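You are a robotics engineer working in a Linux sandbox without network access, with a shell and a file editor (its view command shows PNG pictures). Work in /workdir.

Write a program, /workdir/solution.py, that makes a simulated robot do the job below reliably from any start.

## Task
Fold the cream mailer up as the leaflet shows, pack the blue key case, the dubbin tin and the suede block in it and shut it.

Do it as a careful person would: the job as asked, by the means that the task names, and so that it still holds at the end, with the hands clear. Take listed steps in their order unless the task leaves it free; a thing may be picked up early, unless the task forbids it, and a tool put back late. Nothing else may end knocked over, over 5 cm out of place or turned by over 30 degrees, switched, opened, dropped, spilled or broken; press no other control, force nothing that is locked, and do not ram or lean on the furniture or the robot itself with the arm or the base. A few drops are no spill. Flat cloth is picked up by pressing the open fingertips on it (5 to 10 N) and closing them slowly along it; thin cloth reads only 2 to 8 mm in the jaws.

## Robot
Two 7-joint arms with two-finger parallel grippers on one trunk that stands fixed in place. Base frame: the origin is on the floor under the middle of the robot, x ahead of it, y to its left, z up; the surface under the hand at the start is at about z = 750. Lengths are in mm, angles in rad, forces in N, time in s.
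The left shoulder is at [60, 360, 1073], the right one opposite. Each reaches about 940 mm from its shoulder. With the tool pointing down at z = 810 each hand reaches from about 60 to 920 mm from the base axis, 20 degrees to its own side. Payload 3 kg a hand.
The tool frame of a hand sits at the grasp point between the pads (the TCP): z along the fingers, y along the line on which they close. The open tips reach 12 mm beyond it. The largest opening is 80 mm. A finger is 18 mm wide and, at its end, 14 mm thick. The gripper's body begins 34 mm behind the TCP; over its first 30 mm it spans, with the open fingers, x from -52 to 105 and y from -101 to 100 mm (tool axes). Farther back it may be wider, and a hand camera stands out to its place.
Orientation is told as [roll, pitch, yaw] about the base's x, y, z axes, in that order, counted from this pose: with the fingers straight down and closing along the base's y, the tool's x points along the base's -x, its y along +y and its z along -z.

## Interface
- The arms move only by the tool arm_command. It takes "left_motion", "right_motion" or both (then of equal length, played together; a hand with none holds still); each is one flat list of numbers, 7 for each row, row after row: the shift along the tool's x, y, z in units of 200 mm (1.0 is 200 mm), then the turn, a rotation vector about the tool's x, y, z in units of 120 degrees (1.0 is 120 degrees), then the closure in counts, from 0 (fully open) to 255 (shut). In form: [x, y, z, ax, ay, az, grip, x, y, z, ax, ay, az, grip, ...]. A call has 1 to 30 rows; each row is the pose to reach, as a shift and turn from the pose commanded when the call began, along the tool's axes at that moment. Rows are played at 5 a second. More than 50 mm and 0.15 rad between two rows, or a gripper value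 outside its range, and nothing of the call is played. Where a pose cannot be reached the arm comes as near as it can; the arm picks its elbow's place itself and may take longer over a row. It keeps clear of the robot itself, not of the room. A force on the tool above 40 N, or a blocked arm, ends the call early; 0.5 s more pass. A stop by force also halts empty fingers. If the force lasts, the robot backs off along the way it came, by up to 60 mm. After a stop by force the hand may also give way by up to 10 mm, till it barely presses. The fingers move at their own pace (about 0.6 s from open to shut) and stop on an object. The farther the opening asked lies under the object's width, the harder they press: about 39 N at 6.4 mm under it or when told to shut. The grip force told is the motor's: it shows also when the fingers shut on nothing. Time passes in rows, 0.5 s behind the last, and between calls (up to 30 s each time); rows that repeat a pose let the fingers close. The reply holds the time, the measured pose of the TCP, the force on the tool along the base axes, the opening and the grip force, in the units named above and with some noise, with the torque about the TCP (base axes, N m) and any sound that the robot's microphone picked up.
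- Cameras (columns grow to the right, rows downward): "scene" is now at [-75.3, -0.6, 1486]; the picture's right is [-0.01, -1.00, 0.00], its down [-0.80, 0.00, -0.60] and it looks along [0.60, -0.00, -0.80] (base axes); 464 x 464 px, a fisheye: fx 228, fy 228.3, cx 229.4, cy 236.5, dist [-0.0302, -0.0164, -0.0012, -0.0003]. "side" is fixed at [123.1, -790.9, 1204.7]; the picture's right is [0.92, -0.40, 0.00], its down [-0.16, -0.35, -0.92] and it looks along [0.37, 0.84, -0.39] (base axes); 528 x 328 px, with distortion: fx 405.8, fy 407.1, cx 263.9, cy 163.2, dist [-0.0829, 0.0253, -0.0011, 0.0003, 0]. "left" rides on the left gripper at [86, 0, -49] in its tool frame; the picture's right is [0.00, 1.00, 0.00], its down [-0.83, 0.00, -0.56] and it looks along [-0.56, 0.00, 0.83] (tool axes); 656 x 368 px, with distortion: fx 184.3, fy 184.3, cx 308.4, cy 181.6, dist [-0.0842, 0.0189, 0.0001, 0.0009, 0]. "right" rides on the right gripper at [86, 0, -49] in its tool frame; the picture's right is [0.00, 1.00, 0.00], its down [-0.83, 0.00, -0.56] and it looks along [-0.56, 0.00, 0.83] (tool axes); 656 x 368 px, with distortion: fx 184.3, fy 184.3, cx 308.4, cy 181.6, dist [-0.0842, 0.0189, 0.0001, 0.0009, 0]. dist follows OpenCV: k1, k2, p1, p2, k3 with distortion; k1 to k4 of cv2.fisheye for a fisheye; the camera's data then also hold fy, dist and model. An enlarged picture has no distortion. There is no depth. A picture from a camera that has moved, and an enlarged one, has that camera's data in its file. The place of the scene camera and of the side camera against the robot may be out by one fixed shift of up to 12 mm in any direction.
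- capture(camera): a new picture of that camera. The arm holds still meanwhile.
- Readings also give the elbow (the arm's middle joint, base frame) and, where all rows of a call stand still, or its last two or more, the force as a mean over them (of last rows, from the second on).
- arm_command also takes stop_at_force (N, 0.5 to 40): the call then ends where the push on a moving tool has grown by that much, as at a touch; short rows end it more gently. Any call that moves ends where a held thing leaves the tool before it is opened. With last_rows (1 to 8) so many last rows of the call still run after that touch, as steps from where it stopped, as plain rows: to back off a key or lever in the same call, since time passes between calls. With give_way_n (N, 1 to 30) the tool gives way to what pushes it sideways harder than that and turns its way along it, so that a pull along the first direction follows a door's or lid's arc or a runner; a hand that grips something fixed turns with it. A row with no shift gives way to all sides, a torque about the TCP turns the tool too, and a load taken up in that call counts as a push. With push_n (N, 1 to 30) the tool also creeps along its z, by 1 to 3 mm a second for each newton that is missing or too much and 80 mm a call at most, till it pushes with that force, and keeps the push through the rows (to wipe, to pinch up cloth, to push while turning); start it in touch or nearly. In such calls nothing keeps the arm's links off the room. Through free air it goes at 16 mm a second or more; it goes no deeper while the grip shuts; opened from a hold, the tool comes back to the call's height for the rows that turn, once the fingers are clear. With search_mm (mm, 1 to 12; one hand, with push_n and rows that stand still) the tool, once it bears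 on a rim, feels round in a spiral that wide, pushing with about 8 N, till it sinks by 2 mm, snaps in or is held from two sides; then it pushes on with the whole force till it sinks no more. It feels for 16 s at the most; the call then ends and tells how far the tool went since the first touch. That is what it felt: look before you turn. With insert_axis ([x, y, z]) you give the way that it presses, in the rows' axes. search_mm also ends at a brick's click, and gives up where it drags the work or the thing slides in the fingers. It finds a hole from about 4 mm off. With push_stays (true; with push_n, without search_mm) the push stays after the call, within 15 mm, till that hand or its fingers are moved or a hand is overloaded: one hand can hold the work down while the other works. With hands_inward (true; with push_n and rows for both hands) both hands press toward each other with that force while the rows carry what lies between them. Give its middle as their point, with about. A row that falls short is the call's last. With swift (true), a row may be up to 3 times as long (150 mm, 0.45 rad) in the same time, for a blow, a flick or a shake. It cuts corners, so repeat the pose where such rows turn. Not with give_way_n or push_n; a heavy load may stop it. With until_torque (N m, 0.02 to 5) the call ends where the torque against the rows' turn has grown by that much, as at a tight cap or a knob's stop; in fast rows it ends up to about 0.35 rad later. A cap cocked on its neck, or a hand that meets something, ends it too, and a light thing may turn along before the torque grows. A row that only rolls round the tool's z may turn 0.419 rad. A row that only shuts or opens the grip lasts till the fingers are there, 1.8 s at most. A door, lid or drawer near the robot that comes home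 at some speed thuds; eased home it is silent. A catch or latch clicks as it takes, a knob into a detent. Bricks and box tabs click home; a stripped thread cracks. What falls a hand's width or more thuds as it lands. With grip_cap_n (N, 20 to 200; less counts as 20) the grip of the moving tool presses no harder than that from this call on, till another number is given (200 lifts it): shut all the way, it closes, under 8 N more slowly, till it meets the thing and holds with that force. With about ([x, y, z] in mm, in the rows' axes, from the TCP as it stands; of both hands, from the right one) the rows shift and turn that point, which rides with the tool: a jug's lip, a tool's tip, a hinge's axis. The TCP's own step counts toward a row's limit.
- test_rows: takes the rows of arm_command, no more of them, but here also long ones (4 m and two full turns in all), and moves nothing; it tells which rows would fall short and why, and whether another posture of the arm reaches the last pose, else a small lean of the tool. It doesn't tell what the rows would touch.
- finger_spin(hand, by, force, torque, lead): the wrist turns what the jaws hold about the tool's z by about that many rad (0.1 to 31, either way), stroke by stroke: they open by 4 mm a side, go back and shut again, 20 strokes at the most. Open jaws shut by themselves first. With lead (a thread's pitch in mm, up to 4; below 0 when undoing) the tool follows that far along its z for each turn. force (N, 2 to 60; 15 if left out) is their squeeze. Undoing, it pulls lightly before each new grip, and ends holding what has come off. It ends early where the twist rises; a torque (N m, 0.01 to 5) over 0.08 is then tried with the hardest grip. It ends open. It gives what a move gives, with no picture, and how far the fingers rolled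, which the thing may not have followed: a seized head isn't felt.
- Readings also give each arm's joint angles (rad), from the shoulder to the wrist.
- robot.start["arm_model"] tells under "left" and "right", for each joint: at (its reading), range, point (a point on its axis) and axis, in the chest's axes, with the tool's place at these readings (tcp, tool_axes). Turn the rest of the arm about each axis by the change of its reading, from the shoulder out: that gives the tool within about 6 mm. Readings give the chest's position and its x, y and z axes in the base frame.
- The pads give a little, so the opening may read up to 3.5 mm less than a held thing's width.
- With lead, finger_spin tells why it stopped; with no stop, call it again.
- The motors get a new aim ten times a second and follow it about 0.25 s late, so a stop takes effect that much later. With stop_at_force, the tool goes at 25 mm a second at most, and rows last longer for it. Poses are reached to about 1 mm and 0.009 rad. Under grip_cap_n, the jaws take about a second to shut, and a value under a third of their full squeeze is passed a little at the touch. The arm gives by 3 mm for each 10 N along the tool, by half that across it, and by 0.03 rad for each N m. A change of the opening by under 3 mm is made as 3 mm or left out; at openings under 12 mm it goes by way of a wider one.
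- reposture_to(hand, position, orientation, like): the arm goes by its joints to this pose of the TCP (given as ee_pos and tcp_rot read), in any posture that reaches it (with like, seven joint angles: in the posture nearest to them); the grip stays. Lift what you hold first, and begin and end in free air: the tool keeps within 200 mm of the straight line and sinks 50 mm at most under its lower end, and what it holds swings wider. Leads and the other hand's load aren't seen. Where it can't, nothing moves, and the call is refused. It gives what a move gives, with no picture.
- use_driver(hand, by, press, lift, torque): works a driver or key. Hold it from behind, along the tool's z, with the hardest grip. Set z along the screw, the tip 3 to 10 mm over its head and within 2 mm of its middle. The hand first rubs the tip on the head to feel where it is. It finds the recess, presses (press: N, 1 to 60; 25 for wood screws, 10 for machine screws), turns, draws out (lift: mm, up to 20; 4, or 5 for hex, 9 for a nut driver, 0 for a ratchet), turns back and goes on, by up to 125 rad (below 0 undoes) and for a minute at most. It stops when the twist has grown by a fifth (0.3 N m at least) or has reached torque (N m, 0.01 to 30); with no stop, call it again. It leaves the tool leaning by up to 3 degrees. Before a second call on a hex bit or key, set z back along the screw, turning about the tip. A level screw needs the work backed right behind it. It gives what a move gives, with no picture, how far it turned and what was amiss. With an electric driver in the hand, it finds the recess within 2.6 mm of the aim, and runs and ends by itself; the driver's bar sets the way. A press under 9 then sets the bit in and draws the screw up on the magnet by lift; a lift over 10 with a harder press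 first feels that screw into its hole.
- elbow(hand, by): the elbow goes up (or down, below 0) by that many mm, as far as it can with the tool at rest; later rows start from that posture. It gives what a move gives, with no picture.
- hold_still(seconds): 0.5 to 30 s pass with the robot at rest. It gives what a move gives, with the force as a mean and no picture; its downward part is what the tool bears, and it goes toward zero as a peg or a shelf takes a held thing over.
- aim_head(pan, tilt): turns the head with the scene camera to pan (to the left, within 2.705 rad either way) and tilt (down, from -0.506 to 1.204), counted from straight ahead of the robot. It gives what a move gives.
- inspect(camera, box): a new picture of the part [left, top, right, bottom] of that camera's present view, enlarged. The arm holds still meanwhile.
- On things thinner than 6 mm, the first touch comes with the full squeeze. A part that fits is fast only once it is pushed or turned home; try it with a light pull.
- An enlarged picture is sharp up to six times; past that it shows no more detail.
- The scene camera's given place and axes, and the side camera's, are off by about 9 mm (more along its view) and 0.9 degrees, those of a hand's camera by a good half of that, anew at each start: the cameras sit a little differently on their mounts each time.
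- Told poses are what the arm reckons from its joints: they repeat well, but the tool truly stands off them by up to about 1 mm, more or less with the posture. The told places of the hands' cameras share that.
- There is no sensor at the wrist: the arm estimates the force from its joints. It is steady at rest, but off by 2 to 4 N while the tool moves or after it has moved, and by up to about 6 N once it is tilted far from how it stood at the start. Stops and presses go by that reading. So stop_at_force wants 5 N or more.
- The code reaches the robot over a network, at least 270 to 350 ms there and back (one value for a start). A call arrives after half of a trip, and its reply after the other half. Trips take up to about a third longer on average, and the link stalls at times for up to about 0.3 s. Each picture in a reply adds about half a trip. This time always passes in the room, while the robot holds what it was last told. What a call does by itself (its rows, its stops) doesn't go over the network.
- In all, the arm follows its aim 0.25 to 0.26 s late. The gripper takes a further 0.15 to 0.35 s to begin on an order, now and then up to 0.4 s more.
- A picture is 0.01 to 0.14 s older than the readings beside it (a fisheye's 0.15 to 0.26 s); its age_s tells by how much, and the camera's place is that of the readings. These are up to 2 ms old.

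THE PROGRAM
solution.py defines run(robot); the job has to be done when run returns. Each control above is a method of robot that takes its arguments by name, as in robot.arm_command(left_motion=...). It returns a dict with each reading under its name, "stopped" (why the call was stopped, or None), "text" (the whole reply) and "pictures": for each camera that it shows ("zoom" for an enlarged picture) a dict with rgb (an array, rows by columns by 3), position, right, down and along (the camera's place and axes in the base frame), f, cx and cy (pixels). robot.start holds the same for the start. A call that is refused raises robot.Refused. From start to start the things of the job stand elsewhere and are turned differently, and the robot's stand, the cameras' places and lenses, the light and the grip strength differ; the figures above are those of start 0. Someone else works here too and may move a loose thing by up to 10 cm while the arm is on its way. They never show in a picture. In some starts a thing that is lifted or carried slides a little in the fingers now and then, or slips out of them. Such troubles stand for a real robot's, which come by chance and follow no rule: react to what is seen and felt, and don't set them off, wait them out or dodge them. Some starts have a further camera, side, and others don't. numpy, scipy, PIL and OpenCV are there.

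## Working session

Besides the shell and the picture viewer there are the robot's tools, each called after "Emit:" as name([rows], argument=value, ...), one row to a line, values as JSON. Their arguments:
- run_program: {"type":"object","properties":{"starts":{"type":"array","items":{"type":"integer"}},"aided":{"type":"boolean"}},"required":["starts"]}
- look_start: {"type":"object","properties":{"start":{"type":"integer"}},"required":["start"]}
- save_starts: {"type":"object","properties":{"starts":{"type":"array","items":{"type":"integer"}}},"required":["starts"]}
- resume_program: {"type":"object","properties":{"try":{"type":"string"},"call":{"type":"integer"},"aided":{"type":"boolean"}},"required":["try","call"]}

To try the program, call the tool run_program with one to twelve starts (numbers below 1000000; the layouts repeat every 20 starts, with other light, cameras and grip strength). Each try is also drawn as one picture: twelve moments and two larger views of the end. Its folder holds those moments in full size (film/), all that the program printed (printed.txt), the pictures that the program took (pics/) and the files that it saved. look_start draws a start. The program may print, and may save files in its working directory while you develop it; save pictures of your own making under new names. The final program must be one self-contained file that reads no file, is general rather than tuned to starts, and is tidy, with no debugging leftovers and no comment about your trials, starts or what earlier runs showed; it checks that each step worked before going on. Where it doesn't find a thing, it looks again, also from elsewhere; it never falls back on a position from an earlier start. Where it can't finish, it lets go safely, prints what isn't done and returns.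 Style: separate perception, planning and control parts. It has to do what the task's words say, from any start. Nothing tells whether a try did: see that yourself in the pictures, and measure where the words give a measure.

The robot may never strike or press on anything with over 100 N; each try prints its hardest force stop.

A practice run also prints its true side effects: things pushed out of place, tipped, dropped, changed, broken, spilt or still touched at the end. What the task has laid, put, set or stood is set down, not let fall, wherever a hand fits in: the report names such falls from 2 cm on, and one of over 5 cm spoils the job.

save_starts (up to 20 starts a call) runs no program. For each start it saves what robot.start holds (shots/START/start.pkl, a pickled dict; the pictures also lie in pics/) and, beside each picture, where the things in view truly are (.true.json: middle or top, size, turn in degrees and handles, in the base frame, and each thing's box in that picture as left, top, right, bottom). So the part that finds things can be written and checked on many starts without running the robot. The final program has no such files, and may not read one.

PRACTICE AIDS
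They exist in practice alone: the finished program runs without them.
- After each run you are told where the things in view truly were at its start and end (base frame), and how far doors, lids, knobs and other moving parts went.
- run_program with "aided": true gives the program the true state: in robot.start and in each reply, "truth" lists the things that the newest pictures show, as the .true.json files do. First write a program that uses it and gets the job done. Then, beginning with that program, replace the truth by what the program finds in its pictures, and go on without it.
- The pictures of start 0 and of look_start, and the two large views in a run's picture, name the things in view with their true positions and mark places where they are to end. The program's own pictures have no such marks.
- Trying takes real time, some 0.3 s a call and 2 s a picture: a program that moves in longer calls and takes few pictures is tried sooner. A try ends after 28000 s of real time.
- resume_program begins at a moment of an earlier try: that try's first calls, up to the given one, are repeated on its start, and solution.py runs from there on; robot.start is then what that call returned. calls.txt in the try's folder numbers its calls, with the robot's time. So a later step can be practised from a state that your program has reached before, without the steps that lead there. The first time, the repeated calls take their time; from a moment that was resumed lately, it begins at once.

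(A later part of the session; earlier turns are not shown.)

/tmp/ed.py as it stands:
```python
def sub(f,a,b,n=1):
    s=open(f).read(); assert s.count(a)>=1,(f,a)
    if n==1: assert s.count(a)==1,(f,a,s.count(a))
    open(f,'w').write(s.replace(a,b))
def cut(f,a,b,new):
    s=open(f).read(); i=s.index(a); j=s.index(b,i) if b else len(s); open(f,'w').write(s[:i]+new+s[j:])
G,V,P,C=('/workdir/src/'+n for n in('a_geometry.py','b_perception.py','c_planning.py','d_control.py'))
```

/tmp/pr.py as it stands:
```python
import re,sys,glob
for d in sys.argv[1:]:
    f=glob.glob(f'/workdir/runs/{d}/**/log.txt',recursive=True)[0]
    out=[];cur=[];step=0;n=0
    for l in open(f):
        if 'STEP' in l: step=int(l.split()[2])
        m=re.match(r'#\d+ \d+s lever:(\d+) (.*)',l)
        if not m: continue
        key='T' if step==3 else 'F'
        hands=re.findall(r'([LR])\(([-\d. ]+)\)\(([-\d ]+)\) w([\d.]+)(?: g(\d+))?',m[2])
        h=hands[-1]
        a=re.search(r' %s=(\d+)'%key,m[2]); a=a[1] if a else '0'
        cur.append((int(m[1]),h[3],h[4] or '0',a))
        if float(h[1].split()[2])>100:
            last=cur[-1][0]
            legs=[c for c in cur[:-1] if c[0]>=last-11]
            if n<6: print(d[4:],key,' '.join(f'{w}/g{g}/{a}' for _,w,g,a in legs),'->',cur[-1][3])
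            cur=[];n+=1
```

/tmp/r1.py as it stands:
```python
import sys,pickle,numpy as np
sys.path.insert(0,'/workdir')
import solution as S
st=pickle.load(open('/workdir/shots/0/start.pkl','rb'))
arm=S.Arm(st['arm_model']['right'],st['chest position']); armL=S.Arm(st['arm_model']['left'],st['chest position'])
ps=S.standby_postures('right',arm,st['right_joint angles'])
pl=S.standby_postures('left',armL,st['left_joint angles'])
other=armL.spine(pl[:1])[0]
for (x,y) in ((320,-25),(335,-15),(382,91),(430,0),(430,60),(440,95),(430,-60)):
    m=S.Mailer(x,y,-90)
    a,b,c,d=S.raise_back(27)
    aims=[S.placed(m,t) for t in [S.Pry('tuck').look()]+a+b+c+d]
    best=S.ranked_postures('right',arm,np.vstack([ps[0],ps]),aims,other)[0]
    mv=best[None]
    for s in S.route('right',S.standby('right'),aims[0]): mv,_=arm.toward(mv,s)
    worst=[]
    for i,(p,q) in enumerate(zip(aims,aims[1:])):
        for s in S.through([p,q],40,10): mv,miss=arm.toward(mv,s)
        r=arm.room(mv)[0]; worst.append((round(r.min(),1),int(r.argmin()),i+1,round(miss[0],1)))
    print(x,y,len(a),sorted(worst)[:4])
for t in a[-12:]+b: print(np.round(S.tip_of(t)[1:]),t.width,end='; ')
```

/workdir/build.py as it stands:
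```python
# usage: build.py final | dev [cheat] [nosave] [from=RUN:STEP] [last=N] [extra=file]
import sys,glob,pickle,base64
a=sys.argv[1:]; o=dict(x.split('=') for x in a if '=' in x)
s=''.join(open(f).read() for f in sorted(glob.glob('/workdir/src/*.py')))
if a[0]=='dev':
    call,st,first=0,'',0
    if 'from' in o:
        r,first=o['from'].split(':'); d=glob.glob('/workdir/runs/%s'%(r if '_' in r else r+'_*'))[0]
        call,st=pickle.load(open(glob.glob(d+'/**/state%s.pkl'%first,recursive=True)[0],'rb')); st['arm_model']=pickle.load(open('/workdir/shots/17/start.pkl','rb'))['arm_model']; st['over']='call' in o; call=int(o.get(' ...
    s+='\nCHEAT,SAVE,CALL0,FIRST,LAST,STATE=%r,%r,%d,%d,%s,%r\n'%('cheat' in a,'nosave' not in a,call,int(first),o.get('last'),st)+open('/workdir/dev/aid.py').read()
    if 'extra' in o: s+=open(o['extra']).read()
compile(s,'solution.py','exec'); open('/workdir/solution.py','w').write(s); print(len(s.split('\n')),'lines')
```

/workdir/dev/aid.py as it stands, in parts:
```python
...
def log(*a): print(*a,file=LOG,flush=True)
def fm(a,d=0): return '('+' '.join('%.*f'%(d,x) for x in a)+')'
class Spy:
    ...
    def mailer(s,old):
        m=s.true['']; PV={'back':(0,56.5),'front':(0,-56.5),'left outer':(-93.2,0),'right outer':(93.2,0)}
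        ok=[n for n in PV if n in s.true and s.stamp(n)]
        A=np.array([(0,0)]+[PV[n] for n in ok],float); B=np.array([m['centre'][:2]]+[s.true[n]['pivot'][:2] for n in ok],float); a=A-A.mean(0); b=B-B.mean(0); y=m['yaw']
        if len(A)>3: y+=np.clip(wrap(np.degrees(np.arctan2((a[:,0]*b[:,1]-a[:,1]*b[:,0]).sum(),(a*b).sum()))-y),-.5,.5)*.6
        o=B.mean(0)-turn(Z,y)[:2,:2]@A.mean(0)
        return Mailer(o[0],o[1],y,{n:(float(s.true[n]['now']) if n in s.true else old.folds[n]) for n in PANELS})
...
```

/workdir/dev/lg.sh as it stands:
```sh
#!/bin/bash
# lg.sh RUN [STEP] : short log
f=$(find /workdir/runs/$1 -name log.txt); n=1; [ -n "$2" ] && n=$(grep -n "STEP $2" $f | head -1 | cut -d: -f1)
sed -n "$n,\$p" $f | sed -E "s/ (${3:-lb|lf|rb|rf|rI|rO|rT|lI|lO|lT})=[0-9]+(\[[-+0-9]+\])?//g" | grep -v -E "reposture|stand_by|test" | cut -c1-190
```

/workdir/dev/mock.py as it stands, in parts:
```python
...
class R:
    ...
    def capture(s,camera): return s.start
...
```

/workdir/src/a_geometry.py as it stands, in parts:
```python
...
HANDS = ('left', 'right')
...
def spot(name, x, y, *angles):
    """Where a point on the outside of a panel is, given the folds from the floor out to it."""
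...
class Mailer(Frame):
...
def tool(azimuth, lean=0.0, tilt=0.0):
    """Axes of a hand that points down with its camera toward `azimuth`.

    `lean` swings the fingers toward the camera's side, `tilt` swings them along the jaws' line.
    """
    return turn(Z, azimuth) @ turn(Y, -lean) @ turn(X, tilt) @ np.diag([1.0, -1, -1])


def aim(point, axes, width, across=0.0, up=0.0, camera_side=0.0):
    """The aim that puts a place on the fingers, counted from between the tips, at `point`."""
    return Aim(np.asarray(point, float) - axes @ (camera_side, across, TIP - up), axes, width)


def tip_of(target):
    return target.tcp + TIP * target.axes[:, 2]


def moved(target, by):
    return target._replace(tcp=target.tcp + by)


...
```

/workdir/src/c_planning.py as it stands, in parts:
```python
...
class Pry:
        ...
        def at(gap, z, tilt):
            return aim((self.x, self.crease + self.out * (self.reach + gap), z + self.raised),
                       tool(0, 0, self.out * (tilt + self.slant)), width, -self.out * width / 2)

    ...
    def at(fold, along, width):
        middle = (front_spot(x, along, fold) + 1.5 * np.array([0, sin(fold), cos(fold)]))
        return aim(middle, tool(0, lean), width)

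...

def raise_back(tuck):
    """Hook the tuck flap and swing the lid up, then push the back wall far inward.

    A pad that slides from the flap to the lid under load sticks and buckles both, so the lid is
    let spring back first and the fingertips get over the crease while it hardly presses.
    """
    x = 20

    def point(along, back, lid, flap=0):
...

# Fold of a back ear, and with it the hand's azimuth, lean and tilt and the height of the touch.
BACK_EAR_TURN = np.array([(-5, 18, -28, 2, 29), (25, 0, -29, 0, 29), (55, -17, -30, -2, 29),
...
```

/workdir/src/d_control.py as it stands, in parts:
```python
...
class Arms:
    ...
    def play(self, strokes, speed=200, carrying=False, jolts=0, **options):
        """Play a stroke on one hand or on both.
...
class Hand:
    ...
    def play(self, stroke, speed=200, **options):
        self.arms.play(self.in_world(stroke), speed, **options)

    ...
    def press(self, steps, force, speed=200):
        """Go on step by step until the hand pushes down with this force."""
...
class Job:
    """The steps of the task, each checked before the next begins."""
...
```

```bash
cd /workdir; dev/lg.sh 058_start76 | grep -v "lever:" | cut -c1-140 | tail; python3 /tmp/pr.py 058_start76; grep -n "LAST" dev/aid.py; python3 build.py dev nosave last=4
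```

```text
== STEP 2 stand the front wall up (call 46)
#49 88s lift:1931 R(13.8 -67.0 150.5)(-1 -1 3) w79.7 | (-0 -1 1) y-0 t0  
   look 1s s0.90 at (417.5 24.0 -64.9) err (0.2 0.4 -0.1) F=1
   look 1s s0.89 at (421.3 24.7 -65.2) err (0.4 0.1 -0.1) F=20
#69 123s hook:1989 R(14.4 -66.5 149.7)(-0 1 0) w78.3 | (-0 -0 2) y0 t0 F=19 
#70 128s hook:1990 R(-35.4 -81.3 14.3)(-1 -1 3) w11.5 g10 | (-1 -8 3) y0 t1 B=1 F=43 !! stopped in row 19 (right hand): the held thing left 
#71 131s hook:1990 R(-34.8 -56.0 19.9)(-1 -1 9) w2.7 g22 | (0 1 1) y0 t0 F=89 
#72 137s hook:1991 R(-34.5 -62.3 75.2)(-1 -1 1) w39.8 | (0 6 2) y-1 t0 F=59 
#73 139s hook:1992 R(15.4 -66.4 150.2)(-1 1 0) w79.7 | (0 6 2) y-1 t0 F=59 
   look 1s s0.84 at (427.3 27.3 -66.3) err (0.0 0.3 -0.2) F=58
start76 F 75.1/g9/0 73.6/g6/20 72.2/g8/29 68.8/g6/38 66.2/g8/47 -> 19
111:    for i,(name,step) in list(enumerate(job.steps()))[FIRST:LAST]:
2421 lines
```

```bash
cd /workdir; grep -n "look_start\|#187\|#19[0-3]" runs/057_start63/calls.txt | head -3; python3 build.py dev nosave from=057_start63:3 last=4 call=187
```

```text
resume 057_start63 call 187
2421 lines
```

Emit:
resume_program(try="057_start63", call=187, aided=true)

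```text
start 63: the program ran to its end; ended at 605 s after 111 calls; force stops 2, the hardest at 40 N; side effects: none; picture: runs/059_start63/film.png
truly, at the start (base frame, mm): cream mailer middle [492.0, 108.0, 751.0], turned -52.0 degrees; blue key case middle [667.0, 376.0, 758.0], turned 166.0 degrees; cream mailer inside top [495.0, 110.0, 753.0], turned -52.0 degrees; dubbin tin middle [491.0, -146.0, 758.0], turned 54.0 degrees; suede block middle [702.0, -169.0, 758.0], turned 7.0 degrees; cream mailer left lid wing middle [563.0, 297.0, 751.0], turned to 0.0 degrees (shut 90.0, open 0.0); cream mailer left back ear middle [488.0, 251.0, 751.0], turned to 0.0 degrees (shut 90.0, open 0.0); cream mailer lid middle [627.0, 215.0, 751.0], turned to -0.0 degrees (shut 90.0, open 0.0); cream mailer back wall middle [560.0, 162.0, 751.0], turned to -0.0 degrees (shut 90.0, open 0.0); cream mailer left outer wall middle [415.0, 205.0, 751.0], turned to -0.0 degrees (shut 90.0, open 0.0); cream mailer left wall top middle [394.0, 231.0, 751.0], turned to 0.0 degrees (shut 90.0, open 0.0); cream mailer left inner wall middle [373.0, 258.0, 751.0], turned to 0.0 degrees (shut 90.0, open 0.0); cream mailer tuck flap middle [691.0, 265.0, 751.0], turned to -0.0 degrees (shut 90.0, open 0.0); cream mailer left front ear middle [354.0, 145.0, 751.0], turned to -0.0 degrees (shut 90.0, open 0.0); cream mailer right lid wing middle [693.0, 133.0, 751.0], turned to 0.0 degrees (shut 90.0, open 0.0); cream mailer right back ear middle [630.0, 71.0, 751.0], turned to 0.0 degrees (shut 90.0, open 0.0)
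truly, at the end (base frame, mm): cream mailer middle [376.0, 89.0, 751.0], turned -90.0 degrees; blue key case middle [676.0, 418.0, 758.0], turned 180.0 degrees; cream mailer inside top [380.0, 89.0, 753.0], turned -90.0 degrees; dubbin tin middle [496.0, -189.0, 758.0], turned 50.0 degrees; suede block middle [686.0, -188.0, 758.0], turned 90.0 degrees; cream mailer left inner wall middle [375.0, 280.0, 752.0], turned to 0.1 degrees (shut 90.0, open 0.0); cream mailer left wall top middle [375.0, 247.0, 752.0], turned to -0.1 degrees (shut 90.0, open 0.0); cream mailer left lid wing middle [482.0, 194.0, 832.0], turned to -0.8 degrees (shut 90.0, open 0.0); cream mailer left front ear middle [313.0, 203.0, 780.0], turned to -0.8 degrees (shut 90.0, open 0.0); cream mailer left outer wall middle [376.0, 213.0, 752.0], turned to 0.0 degrees (shut 90.0, open 0.0); cream mailer left back ear middle [459.0, 204.0, 763.0], turned to 0.2 degrees (shut 90.0, open 0.0); cream mailer tuck flap middle [450.0, 89.0, 894.0], turned to 64.8 degrees (shut 90.0, open 0.0); cream mailer lid middle [482.0, 89.0, 831.0], turned to 72.4 degrees (shut 90.0, open 0.0); cream mailer front wall middle [314.0, 88.0, 781.0], turned to 78.5 degrees (shut 90.0, open 0.0); cream mailer back wall middle [461.0, 89.0, 764.0], turned to 24.0 degrees (shut 90.0, open 0.0); cream mailer right lid wing middle [483.0, -15.0, 832.0], turned to -0.8 degrees (shut 90.0, open 0.0)
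truly, parts that move: cream mailer left lid wing turns from 90 (shut) to 0 (open) degrees: 0 at the start, -0.8 to 0.2 on the way, -0.8 at the end; cream mailer left back ear turns from 90 (shut) to 0 (open) degrees: 0 at the start, 0 to 0.2 on the way, 0.2 at the end; cream mailer lid turns from 90 (shut) to 0 (open) degrees: -0 at the start, -0 to 132.6 on the way, 72.4 at the end; cream mailer back wall turns from 90 (shut) to 0 (open) degrees: -0 at the start, -0.1 to 104.5 on the way, 24 at the end; cream mailer left outer wall turns from 90 (shut) to 0 (open) degrees: -0 at the start, -0 to 0.1 on the way, 0 at the end; cream mailer left wall top turns from 90 (shut) to 0 (open) degrees: 0 at the start, -0.2 to 0 on the way, -0.1 at the end; cream mailer left inner wall turns from 90 (shut) to 0 (open) degrees: 0 at the start, 0 to 0.2 on the way, 0.1 at the end; cream mailer tuck flap turns from 90 (shut) to 0 (open) degrees: -0 at the start, -0 to 75.1 on the way, 64.8 at the end
trouble at 233 the lid has bent instead of the back wall
trouble at 270 the lid has bent instead of the back wall
trouble at 294 the lid has bent instead of the back wall
FAILED step 3 the lid has bent instead of the back wall call 298
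```

```bash
cd /workdir; dev/lg.sh 059_start63 | grep -E "swing|look" | sed -E 's/L\([^)]*\)\([^)]*\) w[0-9.]+ //' | head -14 | cut -c1-170; grep -n "swing" runs/059_start63/log.txt | sed -n 2,4p | cut -c1-250
```

```text
   look 11s s0.72 at (383.8 90.2 -90.7) err (-0.7 -0.6 -0.4) F=78 T=28 rO=-1
   look 12s s0.71 at (384.1 90.3 -90.7) err (-0.8 -0.3 -0.4) F=77 T=28
   look 2s s0.73 at (383.9 90.1 -90.7) err (-0.7 -0.5 -0.4) F=78 T=28
#215 415s swing:2013 R(29.9 236.5 149.4)(1 1 1) w78.4 | (1 0 2) y1 t0 F=78 T=30 
#216 422s swing:2014 R(20.3 -47.5 186.1)(-3 5 3) w43.5 | (1 -1 1) y-0 t0 B=104 F=78 L=9 T=36 
#217 426s swing:2014 R(20.3 98.4 242.2)(-2 5 2) w0.0 g23 | (1 -1 1) y-0 t0 B=50 F=78 T=30 
#218 431s swing:2015 R(16.8 21.4 57.6)(-2 2 3) w0.0 g24 | (-2 46 2) y8 t0 B=19 F=78 L=129 T=75 !! stopped in row 21 (left hand): the force on the tool passed its limit at
   look 11s s0.21 at (362.0 64.6 -90.5) err (15.9 -77.3 -8.6) B=4[-18] F=79 L=-12[-86] T=9[-55] lW=107[+108] lf=-3[-2] rO=-6 rW=-5[-4] rf=-1
   look 11s s0.22 at (362.0 64.6 -90.4) err (15.9 -77.3 -8.5) B=3[-18] F=80 L=-11[-85] T=8[-56] lW=107[+108] lf=-3[-2] rO=-6 rW=-8[-8] rf=-1
   look 10s s0.47 at (436.0 91.5 -82.1) err (-0.4 0.1 -0.1) B=18[-4] F=76 L=86[+12] T=12[-52] lW=-7[-7] rW=-9[-9]
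   look 12s s0.69 at (436.1 92.1 -82.0) err (-0.6 0.1 -0.2) B=21 F=77 L=75 T=64 rO=-1
   look 1s s0.64 at (436.2 92.5 -82.2) err (-1.1 0.2 -0.5) B=22 F=77 L=74 T=64 rO=-1
   look 2s s0.55 at (376.0 89.8 -90.2) err (-0.9 -0.2 -0.3) B=30[+6] F=78 L=67[-5] T=64 rO=-1
   look 2s s0.68 at (376.1 89.8 -90.1) err (-0.9 -0.0 -0.1) B=22 F=78 L=73 T=64 rO=-1
15:#216 422s swing:2014 L(-202.9 0.8 4.7)(-0 -1 20) w69.7 R(20.3 -47.5 186.1)(-3 5 3) w43.5 | (1 -1 1) y-0 t0 B=104 F=78 L=9 T=36 
16:#217 426s swing:2014 L(-202.9 0.9 4.7)(-0 -1 20) w69.7 R(20.3 98.4 242.2)(-2 5 2) w0.0 g23 | (1 -1 1) y-0 t0 B=50 F=78 T=30 
17:#218 431s swing:2015 R(16.8 21.4 57.6)(-2 2 3) w0.0 g24 | (-2 46 2) y8 t0 B=19 F=78 L=129 T=75 !! stopped in row 21 (left hand): the force on the tool passed its limit at 40 N (the reading
```

```bash
cd /workdir; sed -n 20,130p dev/aid.py | cut -c1-200
```

```text
            n=t['name'].replace('cream mailer','').strip(); s.fresh[TRUE_NAMES.get(n,n)]=t
        s.true.update(s.fresh)
    def __getattr__(s,name):
        def call(**kw):
            if name in('arm_command','reposture_to'): before=(dict(s.job.arms.told),{h:np.array(s.job.arms.posture(h)) for h in HANDS})
            r=getattr(s.r,name)(**kw); s.n+=1; s.note(r)
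            if name in('arm_command','reposture_to'): pickle.dump((s.n,name,kw,{h:tuple(a) for h,a in before[0].items()},before[1],{k:v for k,v in r.items() if k not in('pictures','truth')}),CALLS); C
            if name=='test_rows' and 'short' in r['text']: log('#%d test'%s.n,r['text'][:170])
            if name=='reposture_to': log('#%d %.0fs reposture'%(s.n,s.t),kw['hand'],fm(np.degrees(before[1][kw['hand']])),fm(np.degrees(kw['like'])),fm(np.degrees(r[kw['hand']+'_joint angles'])),r['st
            if name=='arm_command':
                f=sys._getframe(1); tags=[]
                while f:
                    if f.f_code.co_name not in ('attempt','play','travel','call','set_out','prepare','pinch','<lambda>','until','run','_run','press','send') and f.f_globals is globals(): tags.append('
                    f=f.f_back
                m=s.job.mailer or Frame(0,0,0); o=''
                for h in HANDS:
                    if h+'_motion' in kw or abs(r[h+'_contact_force'][2])>8:
                        R=Rotation.from_euler('xyz',r[h+'_tcp_rot']).as_matrix()@tool(180)
                        o+=' %s%s%s w%.1f'%(h[0].upper(),fm(m.to_local(np.array(r[h+'_ee_pos'])+12*R[:,2]),1),fm(np.array(r[h+'_contact_force'])@m.axes),r[h+'_grip_width'])+(' g%.0f'%r[h+'_finger_forc
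                        q=np.array(r[h+'_joint angles']); g=s.job.arms.models[h].ranges; mg=np.degrees(np.minimum(q-g[0],g[1]-q))
                        if mg.min()<10: o+=' j%d:%d'%(mg.argmin()+1,mg.min())
                tm=s.fresh.get('')
                if tm: o+=' | %s y%.0f t%s'%(fm(m.to_local(tm['centre'])),wrap(tm['yaw']-m.yaw),tm['tilt'])
                o+=' '+' '.join('%s=%d'%(SHORT[n],s.fresh[n]['now']) for n in SHORT if n in s.fresh and abs(s.fresh[n]['now'])>.9)
                ex=[l[:150] for l in r['text'].split('\n') if any(k in l for k in ('heard','sound','leant','out of reach'))]
                log('#%d %.0fs %s%s'%(s.n,s.t,tags[0] if tags else '',o),*ex,('!! '+r['stopped'][:90]) if r['stopped'] else '')
            return r
        return call
    def mailer(s,old):
        m=s.true['']; PV={'back':(0,56.5),'front':(0,-56.5),'left outer':(-93.2,0),'right outer':(93.2,0)}
        ok=[n for n in PV if n in s.true and s.stamp(n)]
        A=np.array([(0,0)]+[PV[n] for n in ok],float); B=np.array([m['centre'][:2]]+[s.true[n]['pivot'][:2] for n in ok],float); a=A-A.mean(0); b=B-B.mean(0); y=m['yaw']
        if len(A)>3: y+=np.clip(wrap(np.degrees(np.arctan2((a[:,0]*b[:,1]-a[:,1]*b[:,0]).sum(),(a*b).sum()))-y),-.5,.5)*.6
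        o=B.mean(0)-turn(Z,y)[:2,:2]@A.mean(0)
        return Mailer(o[0],o[1],y,{n:(float(s.true[n]['now']) if n in s.true else old.folds[n]) for n in PANELS})
    def stamp(s,n): return n in s.now
def dump(tag,**k):
    pickle.dump(k,open('%03d_%s.pkl'%(SPY.n,tag),'wb'))
def pack_views(views):
    return [(v.camera,{k:(cv2.imencode('.png',x)[1] if k=='rgb' else x) for k,x in v.picture.items()},[tuple(h) for h in v.hands]) for v in views]
_view=Eyes.view
def view(self,camera,picture):
    SPY.now=getattr(SPY,'now',set())|set(SPY.fresh); return _view(self,camera,picture)
Eyes.view=view
def plain(m): return (m.x,m.y,m.yaw,dict(m.folds))
def show_fit(tag,est,true):
    log('   %s at %s'%(tag,fm((est.x,est.y,est.yaw),1)),*(['err',fm((*true.to_local(est.origin)[:2],wrap(est.yaw-true.yaw)),1)] if true else []),' '.join('%s=%d'%(SHORT[n],est.folds[n])+('[%+d]'%(est.
_fit,_calibrate,_locate,_look,_closeup=fit_mailer,calibrate,Job.locate,Job.look,Eyes.closeup
def look(self,*a,**k):
    SPY.now=set(); _look(self,*a,**k)
def closeup(self,*a,**k):
    SPY.view=_closeup(self,*a,**k); return SPY.view
def fit_mailer(guess,views,loose):
    true=SPY.mailer(guess) if '' in SPY.true else None
    t=time.process_time(); est=true if CHEAT else _fit(guess,views,loose)
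    if SAVE: dump('look',guess=plain(guess),loose=loose,views=pack_views(views),true=true and plain(true),fresh=SPY.now,raw=SPY.true,mounts=SPY.job.eyes.mounts,est=plain(est))
    show_fit('look %.0fs s%.2f'%(time.process_time()-t,share_shown(est,views)),est,None if CHEAT else true); return est
def calibrate(blank,views):
    true=SPY.mailer(blank) if '' in SPY.true else None
    if SAVE: dump('calib',guess=plain(blank),views=pack_views(views),true=true and plain(true),raw=SPY.true,overview=pack_views([SPY.job.eyes.wholes['scene'][0]]))
    est=_calibrate(blank,views)
    show_fit('calib s%.2f'%share_shown(est,views),est,true); return est
def locate(self,name,camera='scene'):
    n=SPY.n; f=_locate(self,name,camera); t=SPY.true.get(name)
    if SAVE: dump('thing',name=name,views=pack_views([SPY.view]),raw=SPY.true,mailer=plain(self.mailer),est=(f.x,f.y,f.yaw))
    log('   %s by %s(%d) at %s'%(name,camera,SPY.n-n,fm((f.x,f.y,f.yaw))),*(['err',fm((f.x-t['centre'][0],f.y-t['centre'][1],(f.yaw-t['yaw']+90)%180-90),1),'z',t['centre'][2]-750,'tilt',t['tilt'],'loc
Job.look,Job.locate,Eyes.closeup=look,locate,closeup
_let_go=Job.let_go
def let_go(self):
    log('TROUBLE',repr(sys.exc_info()[1])[:150]); print('trouble at',SPY.n,str(sys.exc_info()[1])[:60]); _let_go(self)
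Job.let_go=let_go
def state(job):
    return dict(mailer=plain(job.mailer),locked=job.locked,bench=(job.bench.front,job.bench.right,job.bench.left,job.bench.foot),things={n:(t.x,t.y,t.yaw) for n,t in job.things.items()},
        told={h:tuple(a) for h,a in job.arms.told.items()},mounts=job.eyes.mounts,true=SPY.true,reading={k:v for k,v in job.arms.reading.items() if k not in('pictures','truth')},
        wholes={c:({k:(x.shape if k=='rgb' else x) for k,x in v.picture.items()},a and tuple(a)) for c,(v,a) in job.eyes.wholes.items()})
def run(robot):
    global SPY
    SPY=Spy(robot); SPY.now=set()
    if STATE:
        st=pickle.loads(base64.b64decode(STATE)); pics={c:{**p,'rgb':np.zeros(p['rgb'],np.uint8)} for c,(p,a) in st['wholes'].items()}
        SPY.start={**st['reading'],'pictures':pics,'arm_model':robot.start.get('arm_model',st['arm_model'])}
    job=SPY.job=Job(SPY)
    if STATE:
        job.mailer=Mailer(*st['mailer']);job.locked=st.get("locked",set()); job.bench=Bench(*st['bench']); job.near,job.far=work_places(job.bench); job.arms.leaflet=job.bench.leaflet_points(); job.thi
        job.arms.told={h:Aim(*a) for h,a in st['told'].items()}; job.eyes.mounts=st['mounts']; SPY.true={**st['true'],**SPY.true}
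        job.eyes.wholes={c:(View(c,pics[c]),a and Aim(*a)) for c,(p,a) in st['wholes'].items()}
        job.arms.clicks=2*len(job.locked)
        if st['over']:
            job.arms.reading=SPY.hold_still(seconds=0.5); job.arms.told={h:job.arms.at(h) for h in HANDS}
            job.start_over()
    t0=time.time()
    for i,(name,step) in list(enumerate(job.steps()))[FIRST:LAST]:
        log('== STEP %d %s (call %d)'%(i,name,SPY.n))
        if i: pickle.dump((SPY.n,state(job)),open('state%d.pkl'%i,'wb'))
        try:
            if e:=attempt(job,step): log('FAILED',repr(e)); print('FAILED step',i,str(e)[:100],'call',SPY.n); return
        except Exception:
            log(traceback.format_exc()); print(traceback.format_exc()[-600:]); return
        if i==0: log('   bench',fm((job.bench.front,job.bench.right,job.bench.left,*job.bench.foot.ravel())),'near',fm((job.near.x,job.near.y)),'far %.0f'%job.far.x)
    pickle.dump((SPY.n,state(job)),open('state%d.pkl'%(i+1),'wb'))
    print('OK %.0f s, real %.0f s'%(SPY.t,time.time()-t0))
```

```bash
cd /workdir; cat > /tmp/x1.py <<'EOF'
def stand_back(self):
    self.arms.reading=SPY.hold_still(seconds=0.5); self.arms.told={h:self.arms.at(h) for h in HANDS}
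    self.mailer=SPY.mailer(self.mailer) if 0 else Mailer(383.9,90.1,-90.7,self.mailer.folds)
    self.left.play([moved(self.left.held,-6*Z)]*2)
    hook,push,steps,away=raise_back(28)
    self.right.play(hook[:22])
    for i,a in enumerate(hook[22:]+push[:7]):
        self.right.play([a],120); log('  aim',i,fm(tip_of(a)))
        if i in (2,4,5,7,8,13,14):
            for cam in ('left','side'):
                try: SPY.capture(camera=cam)
                except Exception as e: pass
Job.stand_back=stand_back
Job.start_over=lambda self:None
EOF
python3 build.py dev nosave from=057_start63:3 last=4 call=215 extra=/tmp/x1.py; ls runs/059_start63/ runs/059_start63/pics | head -20
```

```text
resume 057_start63 call 215
2435 lines
runs/059_start63/:
calls.pkl
calls.txt
film
film.png
log.txt
pics
printed.txt
solution.py
state3.pkl

runs/059_start63/pics:
228_zoom.json
228_zoom.png
230_zoom.json
230_zoom.png
231_zoom.json
231_zoom.png
233_zoom.json
233_zoom.png
```

Emit:
resume_program(try="059_start63", call=215, aided=true)

```text
start 63: the program ran to its end; ended at 456 s after 36 calls; force stops 0; side effects: mailer lid is still touched; mailer left inner is still touched; picture: runs/060_start63/film.png
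truly, at the start (base frame, mm): cream mailer middle [492.0, 108.0, 751.0], turned -52.0 degrees; blue key case middle [667.0, 376.0, 758.0], turned 166.0 degrees; cream mailer inside top [495.0, 110.0, 753.0], turned -52.0 degrees; dubbin tin middle [491.0, -146.0, 758.0], turned 54.0 degrees; suede block middle [702.0, -169.0, 758.0], turned 7.0 degrees; cream mailer left lid wing middle [563.0, 297.0, 751.0], turned to 0.0 degrees (shut 90.0, open 0.0); cream mailer left back ear middle [488.0, 251.0, 751.0], turned to 0.0 degrees (shut 90.0, open 0.0); cream mailer lid middle [627.0, 215.0, 751.0], turned to -0.0 degrees (shut 90.0, open 0.0); cream mailer back wall middle [560.0, 162.0, 751.0], turned to -0.0 degrees (shut 90.0, open 0.0); cream mailer left outer wall middle [415.0, 205.0, 751.0], turned to -0.0 degrees (shut 90.0, open 0.0); cream mailer left wall top middle [394.0, 231.0, 751.0], turned to 0.0 degrees (shut 90.0, open 0.0); cream mailer left inner wall middle [373.0, 258.0, 751.0], turned to 0.0 degrees (shut 90.0, open 0.0); cream mailer tuck flap middle [691.0, 265.0, 751.0], turned to -0.0 degrees (shut 90.0, open 0.0); cream mailer left front ear middle [354.0, 145.0, 751.0], turned to -0.0 degrees (shut 90.0, open 0.0); cream mailer right lid wing middle [693.0, 133.0, 751.0], turned to 0.0 degrees (shut 90.0, open 0.0); cream mailer right back ear middle [630.0, 71.0, 751.0], turned to 0.0 degrees (shut 90.0, open 0.0)
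truly, at the end (base frame, mm): cream mailer middle [384.0, 89.0, 752.0], turned -90.0 degrees; blue key case middle [676.0, 418.0, 758.0], turned 180.0 degrees; cream mailer inside top [388.0, 89.0, 753.0], turned -90.0 degrees; dubbin tin middle [496.0, -189.0, 758.0], turned 50.0 degrees; suede block middle [686.0, -188.0, 758.0], turned 90.0 degrees; cream mailer left inner wall middle [386.0, 280.0, 751.0], turned to 0.2 degrees (shut 90.0, open 0.0); cream mailer lid middle [378.0, 89.0, 849.0], turned to 4.7 degrees (shut 90.0, open 0.0); cream mailer left wall top middle [385.0, 247.0, 751.0], turned to -0.3 degrees (shut 90.0, open 0.0); cream mailer left outer wall middle [385.0, 213.0, 752.0], turned to -0.0 degrees (shut 90.0, open 0.0); cream mailer back wall middle [425.0, 89.0, 778.0], turned to 120.2 degrees (shut 90.0, open 0.0); cream mailer right lid wing middle [377.0, -15.0, 850.0], turned to 0.2 degrees (shut 90.0, open 0.0); cream mailer tuck flap middle [322.0, 90.0, 905.0], turned to 30.7 degrees (shut 90.0, open 0.0); cream mailer left back ear middle [427.0, 204.0, 777.0], turned to 0.2 degrees (shut 90.0, open 0.0); cream mailer front wall middle [321.0, 90.0, 781.0], turned to 78.3 degrees (shut 90.0, open 0.0); cream mailer left front ear middle [322.0, 205.0, 780.0], turned to -0.8 degrees (shut 90.0, open 0.0); cream mailer left lid wing middle [379.0, 194.0, 850.0], turned to 0.2 degrees (shut 90.0, open 0.0)
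truly, parts that move: cream mailer left lid wing turns from 90 (shut) to 0 (open) degrees: 0 at the start, 0 to 0.2 on the way, 0.2 at the end; cream mailer left back ear turns from 90 (shut) to 0 (open) degrees: 0 at the start, 0 to 0.2 on the way, 0.2 at the end; cream mailer lid turns from 90 (shut) to 0 (open) degrees: -0 at the start, -0 to 12.4 on the way, 4.7 at the end; cream mailer back wall turns from 90 (shut) to 0 (open) degrees: -0 at the start, -0 to 120.2 on the way, 120.2 at the end; cream mailer left outer wall turns from 90 (shut) to 0 (open) degrees: -0 at the start, -0 to 0.2 on the way, -0 at the end; cream mailer left wall top turns from 90 (shut) to 0 (open) degrees: 0 at the start, -0.3 to 0 on the way, -0.3 at the end; cream mailer left inner wall turns from 90 (shut) to 0 (open) degrees: 0 at the start, 0 to 0.3 on the way, 0.2 at the end; cream mailer tuck flap turns from 90 (shut) to 0 (open) degrees: -0 at the start, -0 to 38.7 on the way, 30.7 at the end
OK 456 s, real 80 s
```

```bash
cd /workdir; dev/lg.sh 060_start63 | sed -E 's/L\([^)]*\)\([^)]*\) w[0-9.]+ //; s/stand_back:[0-9]+//; s/ F=78//' | grep -v "  aim" | cut -c1-130; ls runs/060_start63/pics | grep png | tr '\n' ' '
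```

```text
== STEP 3 stand the back wall up (call 216)
#218 419s  | (1 0 2) y1 t0 T=30 
#219 425s  R(20.4 42.7 187.0)(1 4 5) w43.7 | (1 0 1) y1 t0 B=75 L=12 T=38 
#220 426s  R(19.9 16.2 194.4)(-1 1 2) w43.7 | (1 0 2) y1 t0 B=84 L=9 T=35 
#221 427s  R(20.8 -15.8 192.5)(1 2 4) w43.7 | (1 0 2) y1 t0 B=94 L=9 T=36 
#222 429s  R(20.4 -46.9 186.7)(-1 3 3) w43.5 | (1 0 2) y1 t0 B=104 L=8 T=35 
#225 431s  R(20.5 -68.1 178.5)(-1 4 4) w43.5 | (1 0 1) y1 t0 L=8 T=33 
#226 432s  R(21.0 -83.7 167.4)(-2 2 6) w43.0 | (1 0 1) y1 t0 L=8 T=33 
#229 434s  R(20.7 -40.9 194.5)(-2 2 -0) w43.5 | (1 0 1) y1 t0 B=106 L=5 T=32 
#232 436s  R(20.1 12.6 211.0)(-2 2 2) w43.5 | (1 0 2) y1 t0 B=90 L=3 T=32 
#233 438s  R(20.4 74.7 209.6)(-2 2 0) w43.5 | (1 0 2) y1 t0 B=73 L=2 T=31 
#236 440s  R(20.1 98.1 242.7)(-2 1 0) w43.5 | (1 0 2) y1 t0 B=59 L=1 T=31 
#239 443s  R(20.9 98.0 242.8)(-2 2 1) w0.0 g24 | (1 0 2) y1 t0 B=59 L=1 T=31 
#240 444s  R(20.9 98.0 242.8)(-2 2 1) w0.0 g23 | (1 0 2) y1 t0 B=59 L=1 T=31 
#241 446s  R(20.2 170.3 207.9)(-1 1 0) w0.0 g24 | (1 0 2) y1 t0 B=59 L=1 T=31 
#242 447s  R(20.6 152.1 153.7)(-0 2 2) w0.0 g24 | (1 0 2) y1 t0 B=60 L=1 T=31 
#243 448s  R(20.0 124.7 160.9)(-3 5 1) w0.0 g24 | (1 0 2) y1 t0 B=69 L=1 T=31 
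#246 450s  R(20.6 96.7 159.2)(-4 5 8) w0.0 g24 | (1 0 1) y1 t0 B=78 L=1 T=30 
#249 452s  R(20.5 52.8 151.0)(-1 6 1) w0.0 g23 | (1 0 2) y1 t0 B=93 L=2 T=30 
#250 454s  R(20.2 12.9 128.4)(-1 6 1) w0.0 g23 | (1 0 2) y1 t0 B=109 L=4 T=30 
#251 456s  R(19.9 2.2 95.2)(-2 6 4) w0.0 g24 | (1 0 2) y1 t0 B=120 L=4 T=30 
265_left.png 266_side.png 269_left.png 270_side.png 272_left.png 273_side.png 277_left.png 278_side.png 280_left.png 281_side.png 287_left.png 288_side.png 290_left.png 291_side.png 
```

```bash
cd /workdir; cat > /tmp/e1.py <<'EOF'
exec(open('/tmp/ed.py').read())
cut(P,'def raise_back(tuck):','# Fold of a back ear','''# The rear finger's way behind the lid: how far it is along the card from the back crease, the folds
# of the back wall and the lid, the hand's tilt and its opening. A finger that slides from the tuck
# flap to the lid under load sticks and buckles both, so the lid is let spring back for that.
BEHIND_LID = ([(196, 85, 10, -5, 44), (196, 95, 10, -15, 44), (198, 105, 10, -28, 44)]
              + [(200, 112, 10, -37, 44)] + [(200, 118, 10, -40, 44)] * 3
              + [(201, 105, 6, -40, 44), (202, 90, 3, -40, 44), (200, 74, 2, -40, 44)]
              + [(196, 60, 1, -42, 72)] * 3 + [(177, 60, 1, -42, 72), (171, 68, 1, -42, 72)]
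              + [(165, 77, 2, -42, 72), (163, 92, 3, -42, 72), (162, 106, 4, -45, 72)]
              + [(162, 118, 5, -48, width) for width in (72, 72, 54, 36, 18, 0, 0, 0)])


def raise_back(tuck):
    """Hook the tuck flap and swing the lid up, then push the back wall far inward."""
    x = 20

    def point(along, back, lid, flap=0):
        y = 56.5 + along
        name = 'back' if y < 117.3 else 'lid' if y < 227 else 'tuck'
        return spot(name, x, y, *(back, lid, flap)[:('back', 'lid', 'tuck').index(name) + 1])

    def rear(place, width, tilt=0, up=0.0):
        return aim(place, tool(0, 0, tilt), width, across=-width / 2, up=up)

    def shut(along, back, lid, tilt):
        return aim(point(along, back, lid), tool(0, 0, tilt), 0, across=12)

    edge = point(224.8, 0, 0, tuck)[1]
    hook = [rear((x, edge + 7, z), 58, -2) for z in (60, 6, 6, 3, 1.2)]
    hook += [rear((x, edge - 3, 1.2), 58, -2)] * 3 + [rear((x, edge - 9, 3), 58)]
    swing = [rear(point(209, back, min(10, back + 4), tuck + 6), 44 if back > 4 else 58, 0, 17.5)
             for back in (0, 3, 6, 10, 15, 22, 30, 38, 45, 52, 60, 68, 75)]
    swing += [rear(point(along, back, lid, tuck + lid / 2), width, tilt)
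              for along, back, lid, tilt, width in BEHIND_LID]
    push = [shut(150, 118, 5, -46), shut(120, 120, 4, -42), shut(85, 124, 3, -38),
            shut(54, 130, 0, -28)]
    steps = [shut(53, back, 0, -20) for back in (138, 144, 150, 155)]
    away = [shut(53, 135, 0, -25), shut(55, 115, 0, -40), shut(60, 95, 0, -52),
            aim((x, 142, 102), tool(0, 0, -40), 0), aim((210, 150, 200), tool(0), 0)]
    return hook + swing, push, steps, away


''')
EOF
python3 /tmp/e1.py; python3 build.py final;  python3 /tmp/r1.py | sed 's/np.float64//g' | head -7 | cut -c1-100; cat > /tmp/x1.py <<'EOF'
def stand_back(self):
    self.arms.reading=SPY.hold_still(seconds=0.5); self.arms.told={h:self.arms.at(h) for h in HANDS}
    self.mailer=Mailer(383.9,90.1,-90.7,self.mailer.folds)
    self.left.play([moved(self.left.held,-6*Z)]*2)
    hook,push,steps,away=raise_back(28)
    for a,b in ((0,22),(22,35),(35,38),(38,41),(41,None)):
        self.right.play(hook[a:b])
    self.right.play(push[:1],120)
    self.right.play(push[1:],120)
    self.right.press(steps,24,12)
    self.right.play(away,120)
Job.stand_back=stand_back
Job.start_over=lambda self:None
EOF
python3 build.py dev nosave from=057_start63:3 last=4 call=215 extra=/tmp/x1.py
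```

```text
2301 lines
320 -25 48 [((25.4), 3, 61, (0.0)), ((25.9), 3, 23, (0.0)), ((26.2), 3, 22, (1.1)), ((27.1), 3, 24, 
335 -15 48 [((28.5), 3, 61, (0.0)), ((29.1), 3, 23, (0.0)), ((29.4), 3, 22, (1.0)), ((30.3), 3, 24, 
382 91 48 [((27.2), 7, 60, (1.1)), ((29.8), 7, 33, (0.1)), ((29.8), 7, 34, (0.1)), ((29.8), 7, 35, (
430 0 48 [((28.1), 7, 60, (1.1)), ((30.7), 7, 33, (0.1)), ((30.7), 7, 34, (0.1)), ((30.7), 7, 35, (0
430 60 48 [((20.2), 7, 60, (0.0)), ((24.1), 7, 33, (0.2)), ((24.1), 7, 34, (0.2)), ((24.1), 7, 35, (
440 95 48 [((4.2), 7, 60, (0.8)), ((14.2), 7, 33, (0.9)), ((14.2), 7, 34, (0.9)), ((14.2), 7, 35, (0
430 -60 48 [((32.7), 7, 60, (1.0)), ((34.9), 7, 33, (0.0)), ((34.9), 7, 34, (0.0)), ((34.9), 7, 35, 
resume 057_start63 call 215
2436 lines
```

Emit:
resume_program(try="059_start63", call=215, aided=true)

```text
start 63: the program ran to its end; ended at 449 s after 15 calls; force stops 0; side effects: mailer left inner is still touched; picture: runs/061_start63/film.png
truly, at the start (base frame, mm): cream mailer middle [492.0, 108.0, 751.0], turned -52.0 degrees; blue key case middle [667.0, 376.0, 758.0], turned 166.0 degrees; cream mailer inside top [495.0, 110.0, 753.0], turned -52.0 degrees; dubbin tin middle [491.0, -146.0, 758.0], turned 54.0 degrees; suede block middle [702.0, -169.0, 758.0], turned 7.0 degrees; cream mailer left lid wing middle [563.0, 297.0, 751.0], turned to 0.0 degrees (shut 90.0, open 0.0); cream mailer left back ear middle [488.0, 251.0, 751.0], turned to 0.0 degrees (shut 90.0, open 0.0); cream mailer lid middle [627.0, 215.0, 751.0], turned to -0.0 degrees (shut 90.0, open 0.0); cream mailer back wall middle [560.0, 162.0, 751.0], turned to -0.0 degrees (shut 90.0, open 0.0); cream mailer left outer wall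 middle [415.0, 205.0, 751.0], turned to -0.0 degrees (shut 90.0, open 0.0); cream mailer left wall top middle [394.0, 231.0, 751.0], turned to 0.0 degrees (shut 90.0, open 0.0); cream mailer left inner wall middle [373.0, 258.0, 751.0], turned to 0.0 degrees (shut 90.0, open 0.0); cream mailer tuck flap middle [691.0, 265.0, 751.0], turned to -0.0 degrees (shut 90.0, open 0.0); cream mailer left front ear middle [354.0, 145.0, 751.0], turned to -0.0 degrees (shut 90.0, open 0.0); cream mailer right lid wing middle [693.0, 133.0, 751.0], turned to 0.0 degrees (shut 90.0, open 0.0); cream mailer right back ear middle [630.0, 71.0, 751.0], turned to 0.0 degrees (shut 90.0, open 0.0)
truly, at the end (base frame, mm): cream mailer middle [384.0, 89.0, 752.0], turned -91.0 degrees; blue key case middle [676.0, 418.0, 758.0], turned 180.0 degrees; cream mailer inside top [388.0, 89.0, 753.0], turned -91.0 degrees; dubbin tin middle [496.0, -189.0, 758.0], turned 50.0 degrees; suede block middle [686.0, -188.0, 758.0], turned 90.0 degrees; cream mailer left inner wall middle [386.0, 280.0, 751.0], turned to 0.2 degrees (shut 90.0, open 0.0); cream mailer left wall top middle [385.0, 247.0, 751.0], turned to -0.3 degrees (shut 90.0, open 0.0); cream mailer left outer wall middle [385.0, 213.0, 751.0], turned to -0.0 degrees (shut 90.0, open 0.0); cream mailer left back ear middle [448.0, 204.0, 780.0], turned to -5.2 degrees (shut 90.0, open 0.0); cream mailer left front ear middle [322.0, 205.0, 780.0], turned to -0.8 degrees (shut 90.0, open 0.0); cream mailer left lid wing middle [457.0, 193.0, 867.0], turned to 0.2 degrees (shut 90.0, open 0.0); cream mailer right lid wing middle [455.0, -16.0, 867.0], turned to 0.2 degrees (shut 90.0, open 0.0); cream mailer back wall middle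 [445.0, 89.0, 782.0], turned to 81.8 degrees (shut 90.0, open 0.0); cream mailer front wall middle [321.0, 90.0, 781.0], turned to 78.3 degrees (shut 90.0, open 0.0); cream mailer right back ear middle [446.0, -26.0, 780.0], turned to -5.2 degrees (shut 90.0, open 0.0); cream mailer tuck flap middle [452.0, 89.0, 945.0], turned to 30.3 degrees (shut 90.0, open 0.0)
truly, parts that move: cream mailer left lid wing turns from 90 (shut) to 0 (open) degrees: 0 at the start, 0 to 0.2 on the way, 0.2 at the end; cream mailer left back ear turns from 90 (shut) to 0 (open) degrees: 0 at the start, -18.7 to 0.2 on the way, -5.2 at the end; cream mailer lid turns from 90 (shut) to 0 (open) degrees: -0 at the start, -0 to 12.3 on the way, 1 at the end; cream mailer back wall turns from 90 (shut) to 0 (open) degrees: -0 at the start, -0 to 145.5 on the way, 81.8 at the end; cream mailer left outer wall turns from 90 (shut) to 0 (open) degrees: -0 at the start, -0 to -0 on the way, -0 at the end; cream mailer left wall top turns from 90 (shut) to 0 (open) degrees: 0 at the start, -0.3 to 0 on the way, -0.3 at the end; cream mailer left inner wall turns from 90 (shut) to 0 (open) degrees: 0 at the start, 0 to 0.2 on the way, 0.2 at the end; cream mailer tuck flap turns from 90 (shut) to 0 (open) degrees: -0 at the start, -0 to 38.8 on the way, 30.3 at the end
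OK 449 s, real 57 s
```

```bash
cd /workdir; dev/lg.sh 061_start63 | sed -E 's/L\([^)]*\)\([^)]*\) w[0-9.]+ //; s/stand_back:[0-9]+//; s/ F=78//' | cut -c1-110; python3 build.py dev nosave
```

```text
== STEP 3 stand the back wall up (call 216)
#218 419s  | (1 0 2) y1 t0 T=30 
#219 425s  R(21.1 42.4 186.6)(-1 4 4) w43.7 | (1 0 2) y1 t0 B=75 L=12 T=38 
#220 430s  R(20.1 115.7 200.3)(-1 3 1) w71.5 | (1 0 2) y1 t0 B=59 L=1 T=31 
#221 431s  R(20.1 66.6 190.9)(-3 7 12) w70.8 | (1 0 1) y1 t0 B=75 L=3 T=31 
#222 433s  R(20.7 -49.7 167.4)(-1 3 2) w71.5 | (1 0 2) y1 t0 B=117 L=5 T=30 
#223 435s  R(20.9 -25.2 140.7)(-2 3 1) w0.0 g24 | (1 0 2) y1 t0 B=117 L=5 T=30 
#224 436s  R(20.7 -10.8 122.0)(-3 4 2) w0.0 g23 | (1 0 2) y1 t0 B=117 L=5 T=30 
#225 438s  R(20.9 34.8 39.4)(-3 2 4) w0.0 g24 | (1 0 2) y1 t0 B=128 L=1 
#226 440s  R(21.3 30.8 35.6)(1 7 5) w0.0 g23 | (1 0 1) y-0 t0 B=135 L=1 rb=-1 
#227 441s  R(21.2 28.4 32.6)(3 7 10) w0.0 g23 | (1 0 1) y-0 t0 B=139 L=1 lb=-4 rb=-4 
#228 443s  R(21.3 26.1 29.8)(4 8 15) w0.0 g23 | (1 0 1) y-0 t0 B=142 L=1 lb=-11 rb=-11 
#229 444s  R(21.3 24.0 27.2)(4 8 18) w0.0 g24 | (1 0 1) y-0 t0 B=145 L=1 lb=-18 rb=-18 
#230 449s  R(209.8 150.6 200.4)(-1 3 -2) w0.0 g23 | (1 0 2) y-0 t0 B=81 T=30 lb=-5 rb=-5 
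2423 lines
```

```bash
cd /workdir; cat > /tmp/e1.py <<'EOF'
exec(open('/tmp/ed.py').read())
sub(P,'''(177, 60, 1, -42, 72), (171, 68, 1, -42, 72)]
              + [(165, 77, 2, -42, 72), (163, 92, 3, -42, 72), (162, 106, 4, -45, 72)]
''','''(177, 60, 1, -45, 72), (165, 66, 1, -46, 72)]
              + [(163, 77, 2, -45, 72), (162, 92, 3, -45, 72), (162, 106, 4, -46, 72)]
''')
EOF
python3 /tmp/e1.py; python3 build.py final;  python3 /tmp/r1.py | sed 's/np.float64//g' | sed -n 4,6p | cut -c1-100; python3 build.py dev nosave; df -h /workdir | tail -1
```

```text
2301 lines
430 0 48 [((28.1), 7, 60, (1.1)), ((29.3), 7, 36, (0.6)), ((30.7), 7, 33, (0.1)), ((30.7), 7, 34, (0
430 60 48 [((20.2), 7, 60, (0.0)), ((22.0), 7, 36, (0.8)), ((24.1), 7, 33, (0.2)), ((24.1), 7, 34, (
440 95 48 [((4.2), 7, 60, (0.8)), ((8.5), 7, 36, (0.2)), ((14.2), 7, 33, (0.9)), ((14.2), 7, 34, (0.
2423 lines
/dev/vda        252G  5.4G   76G   7% /
```

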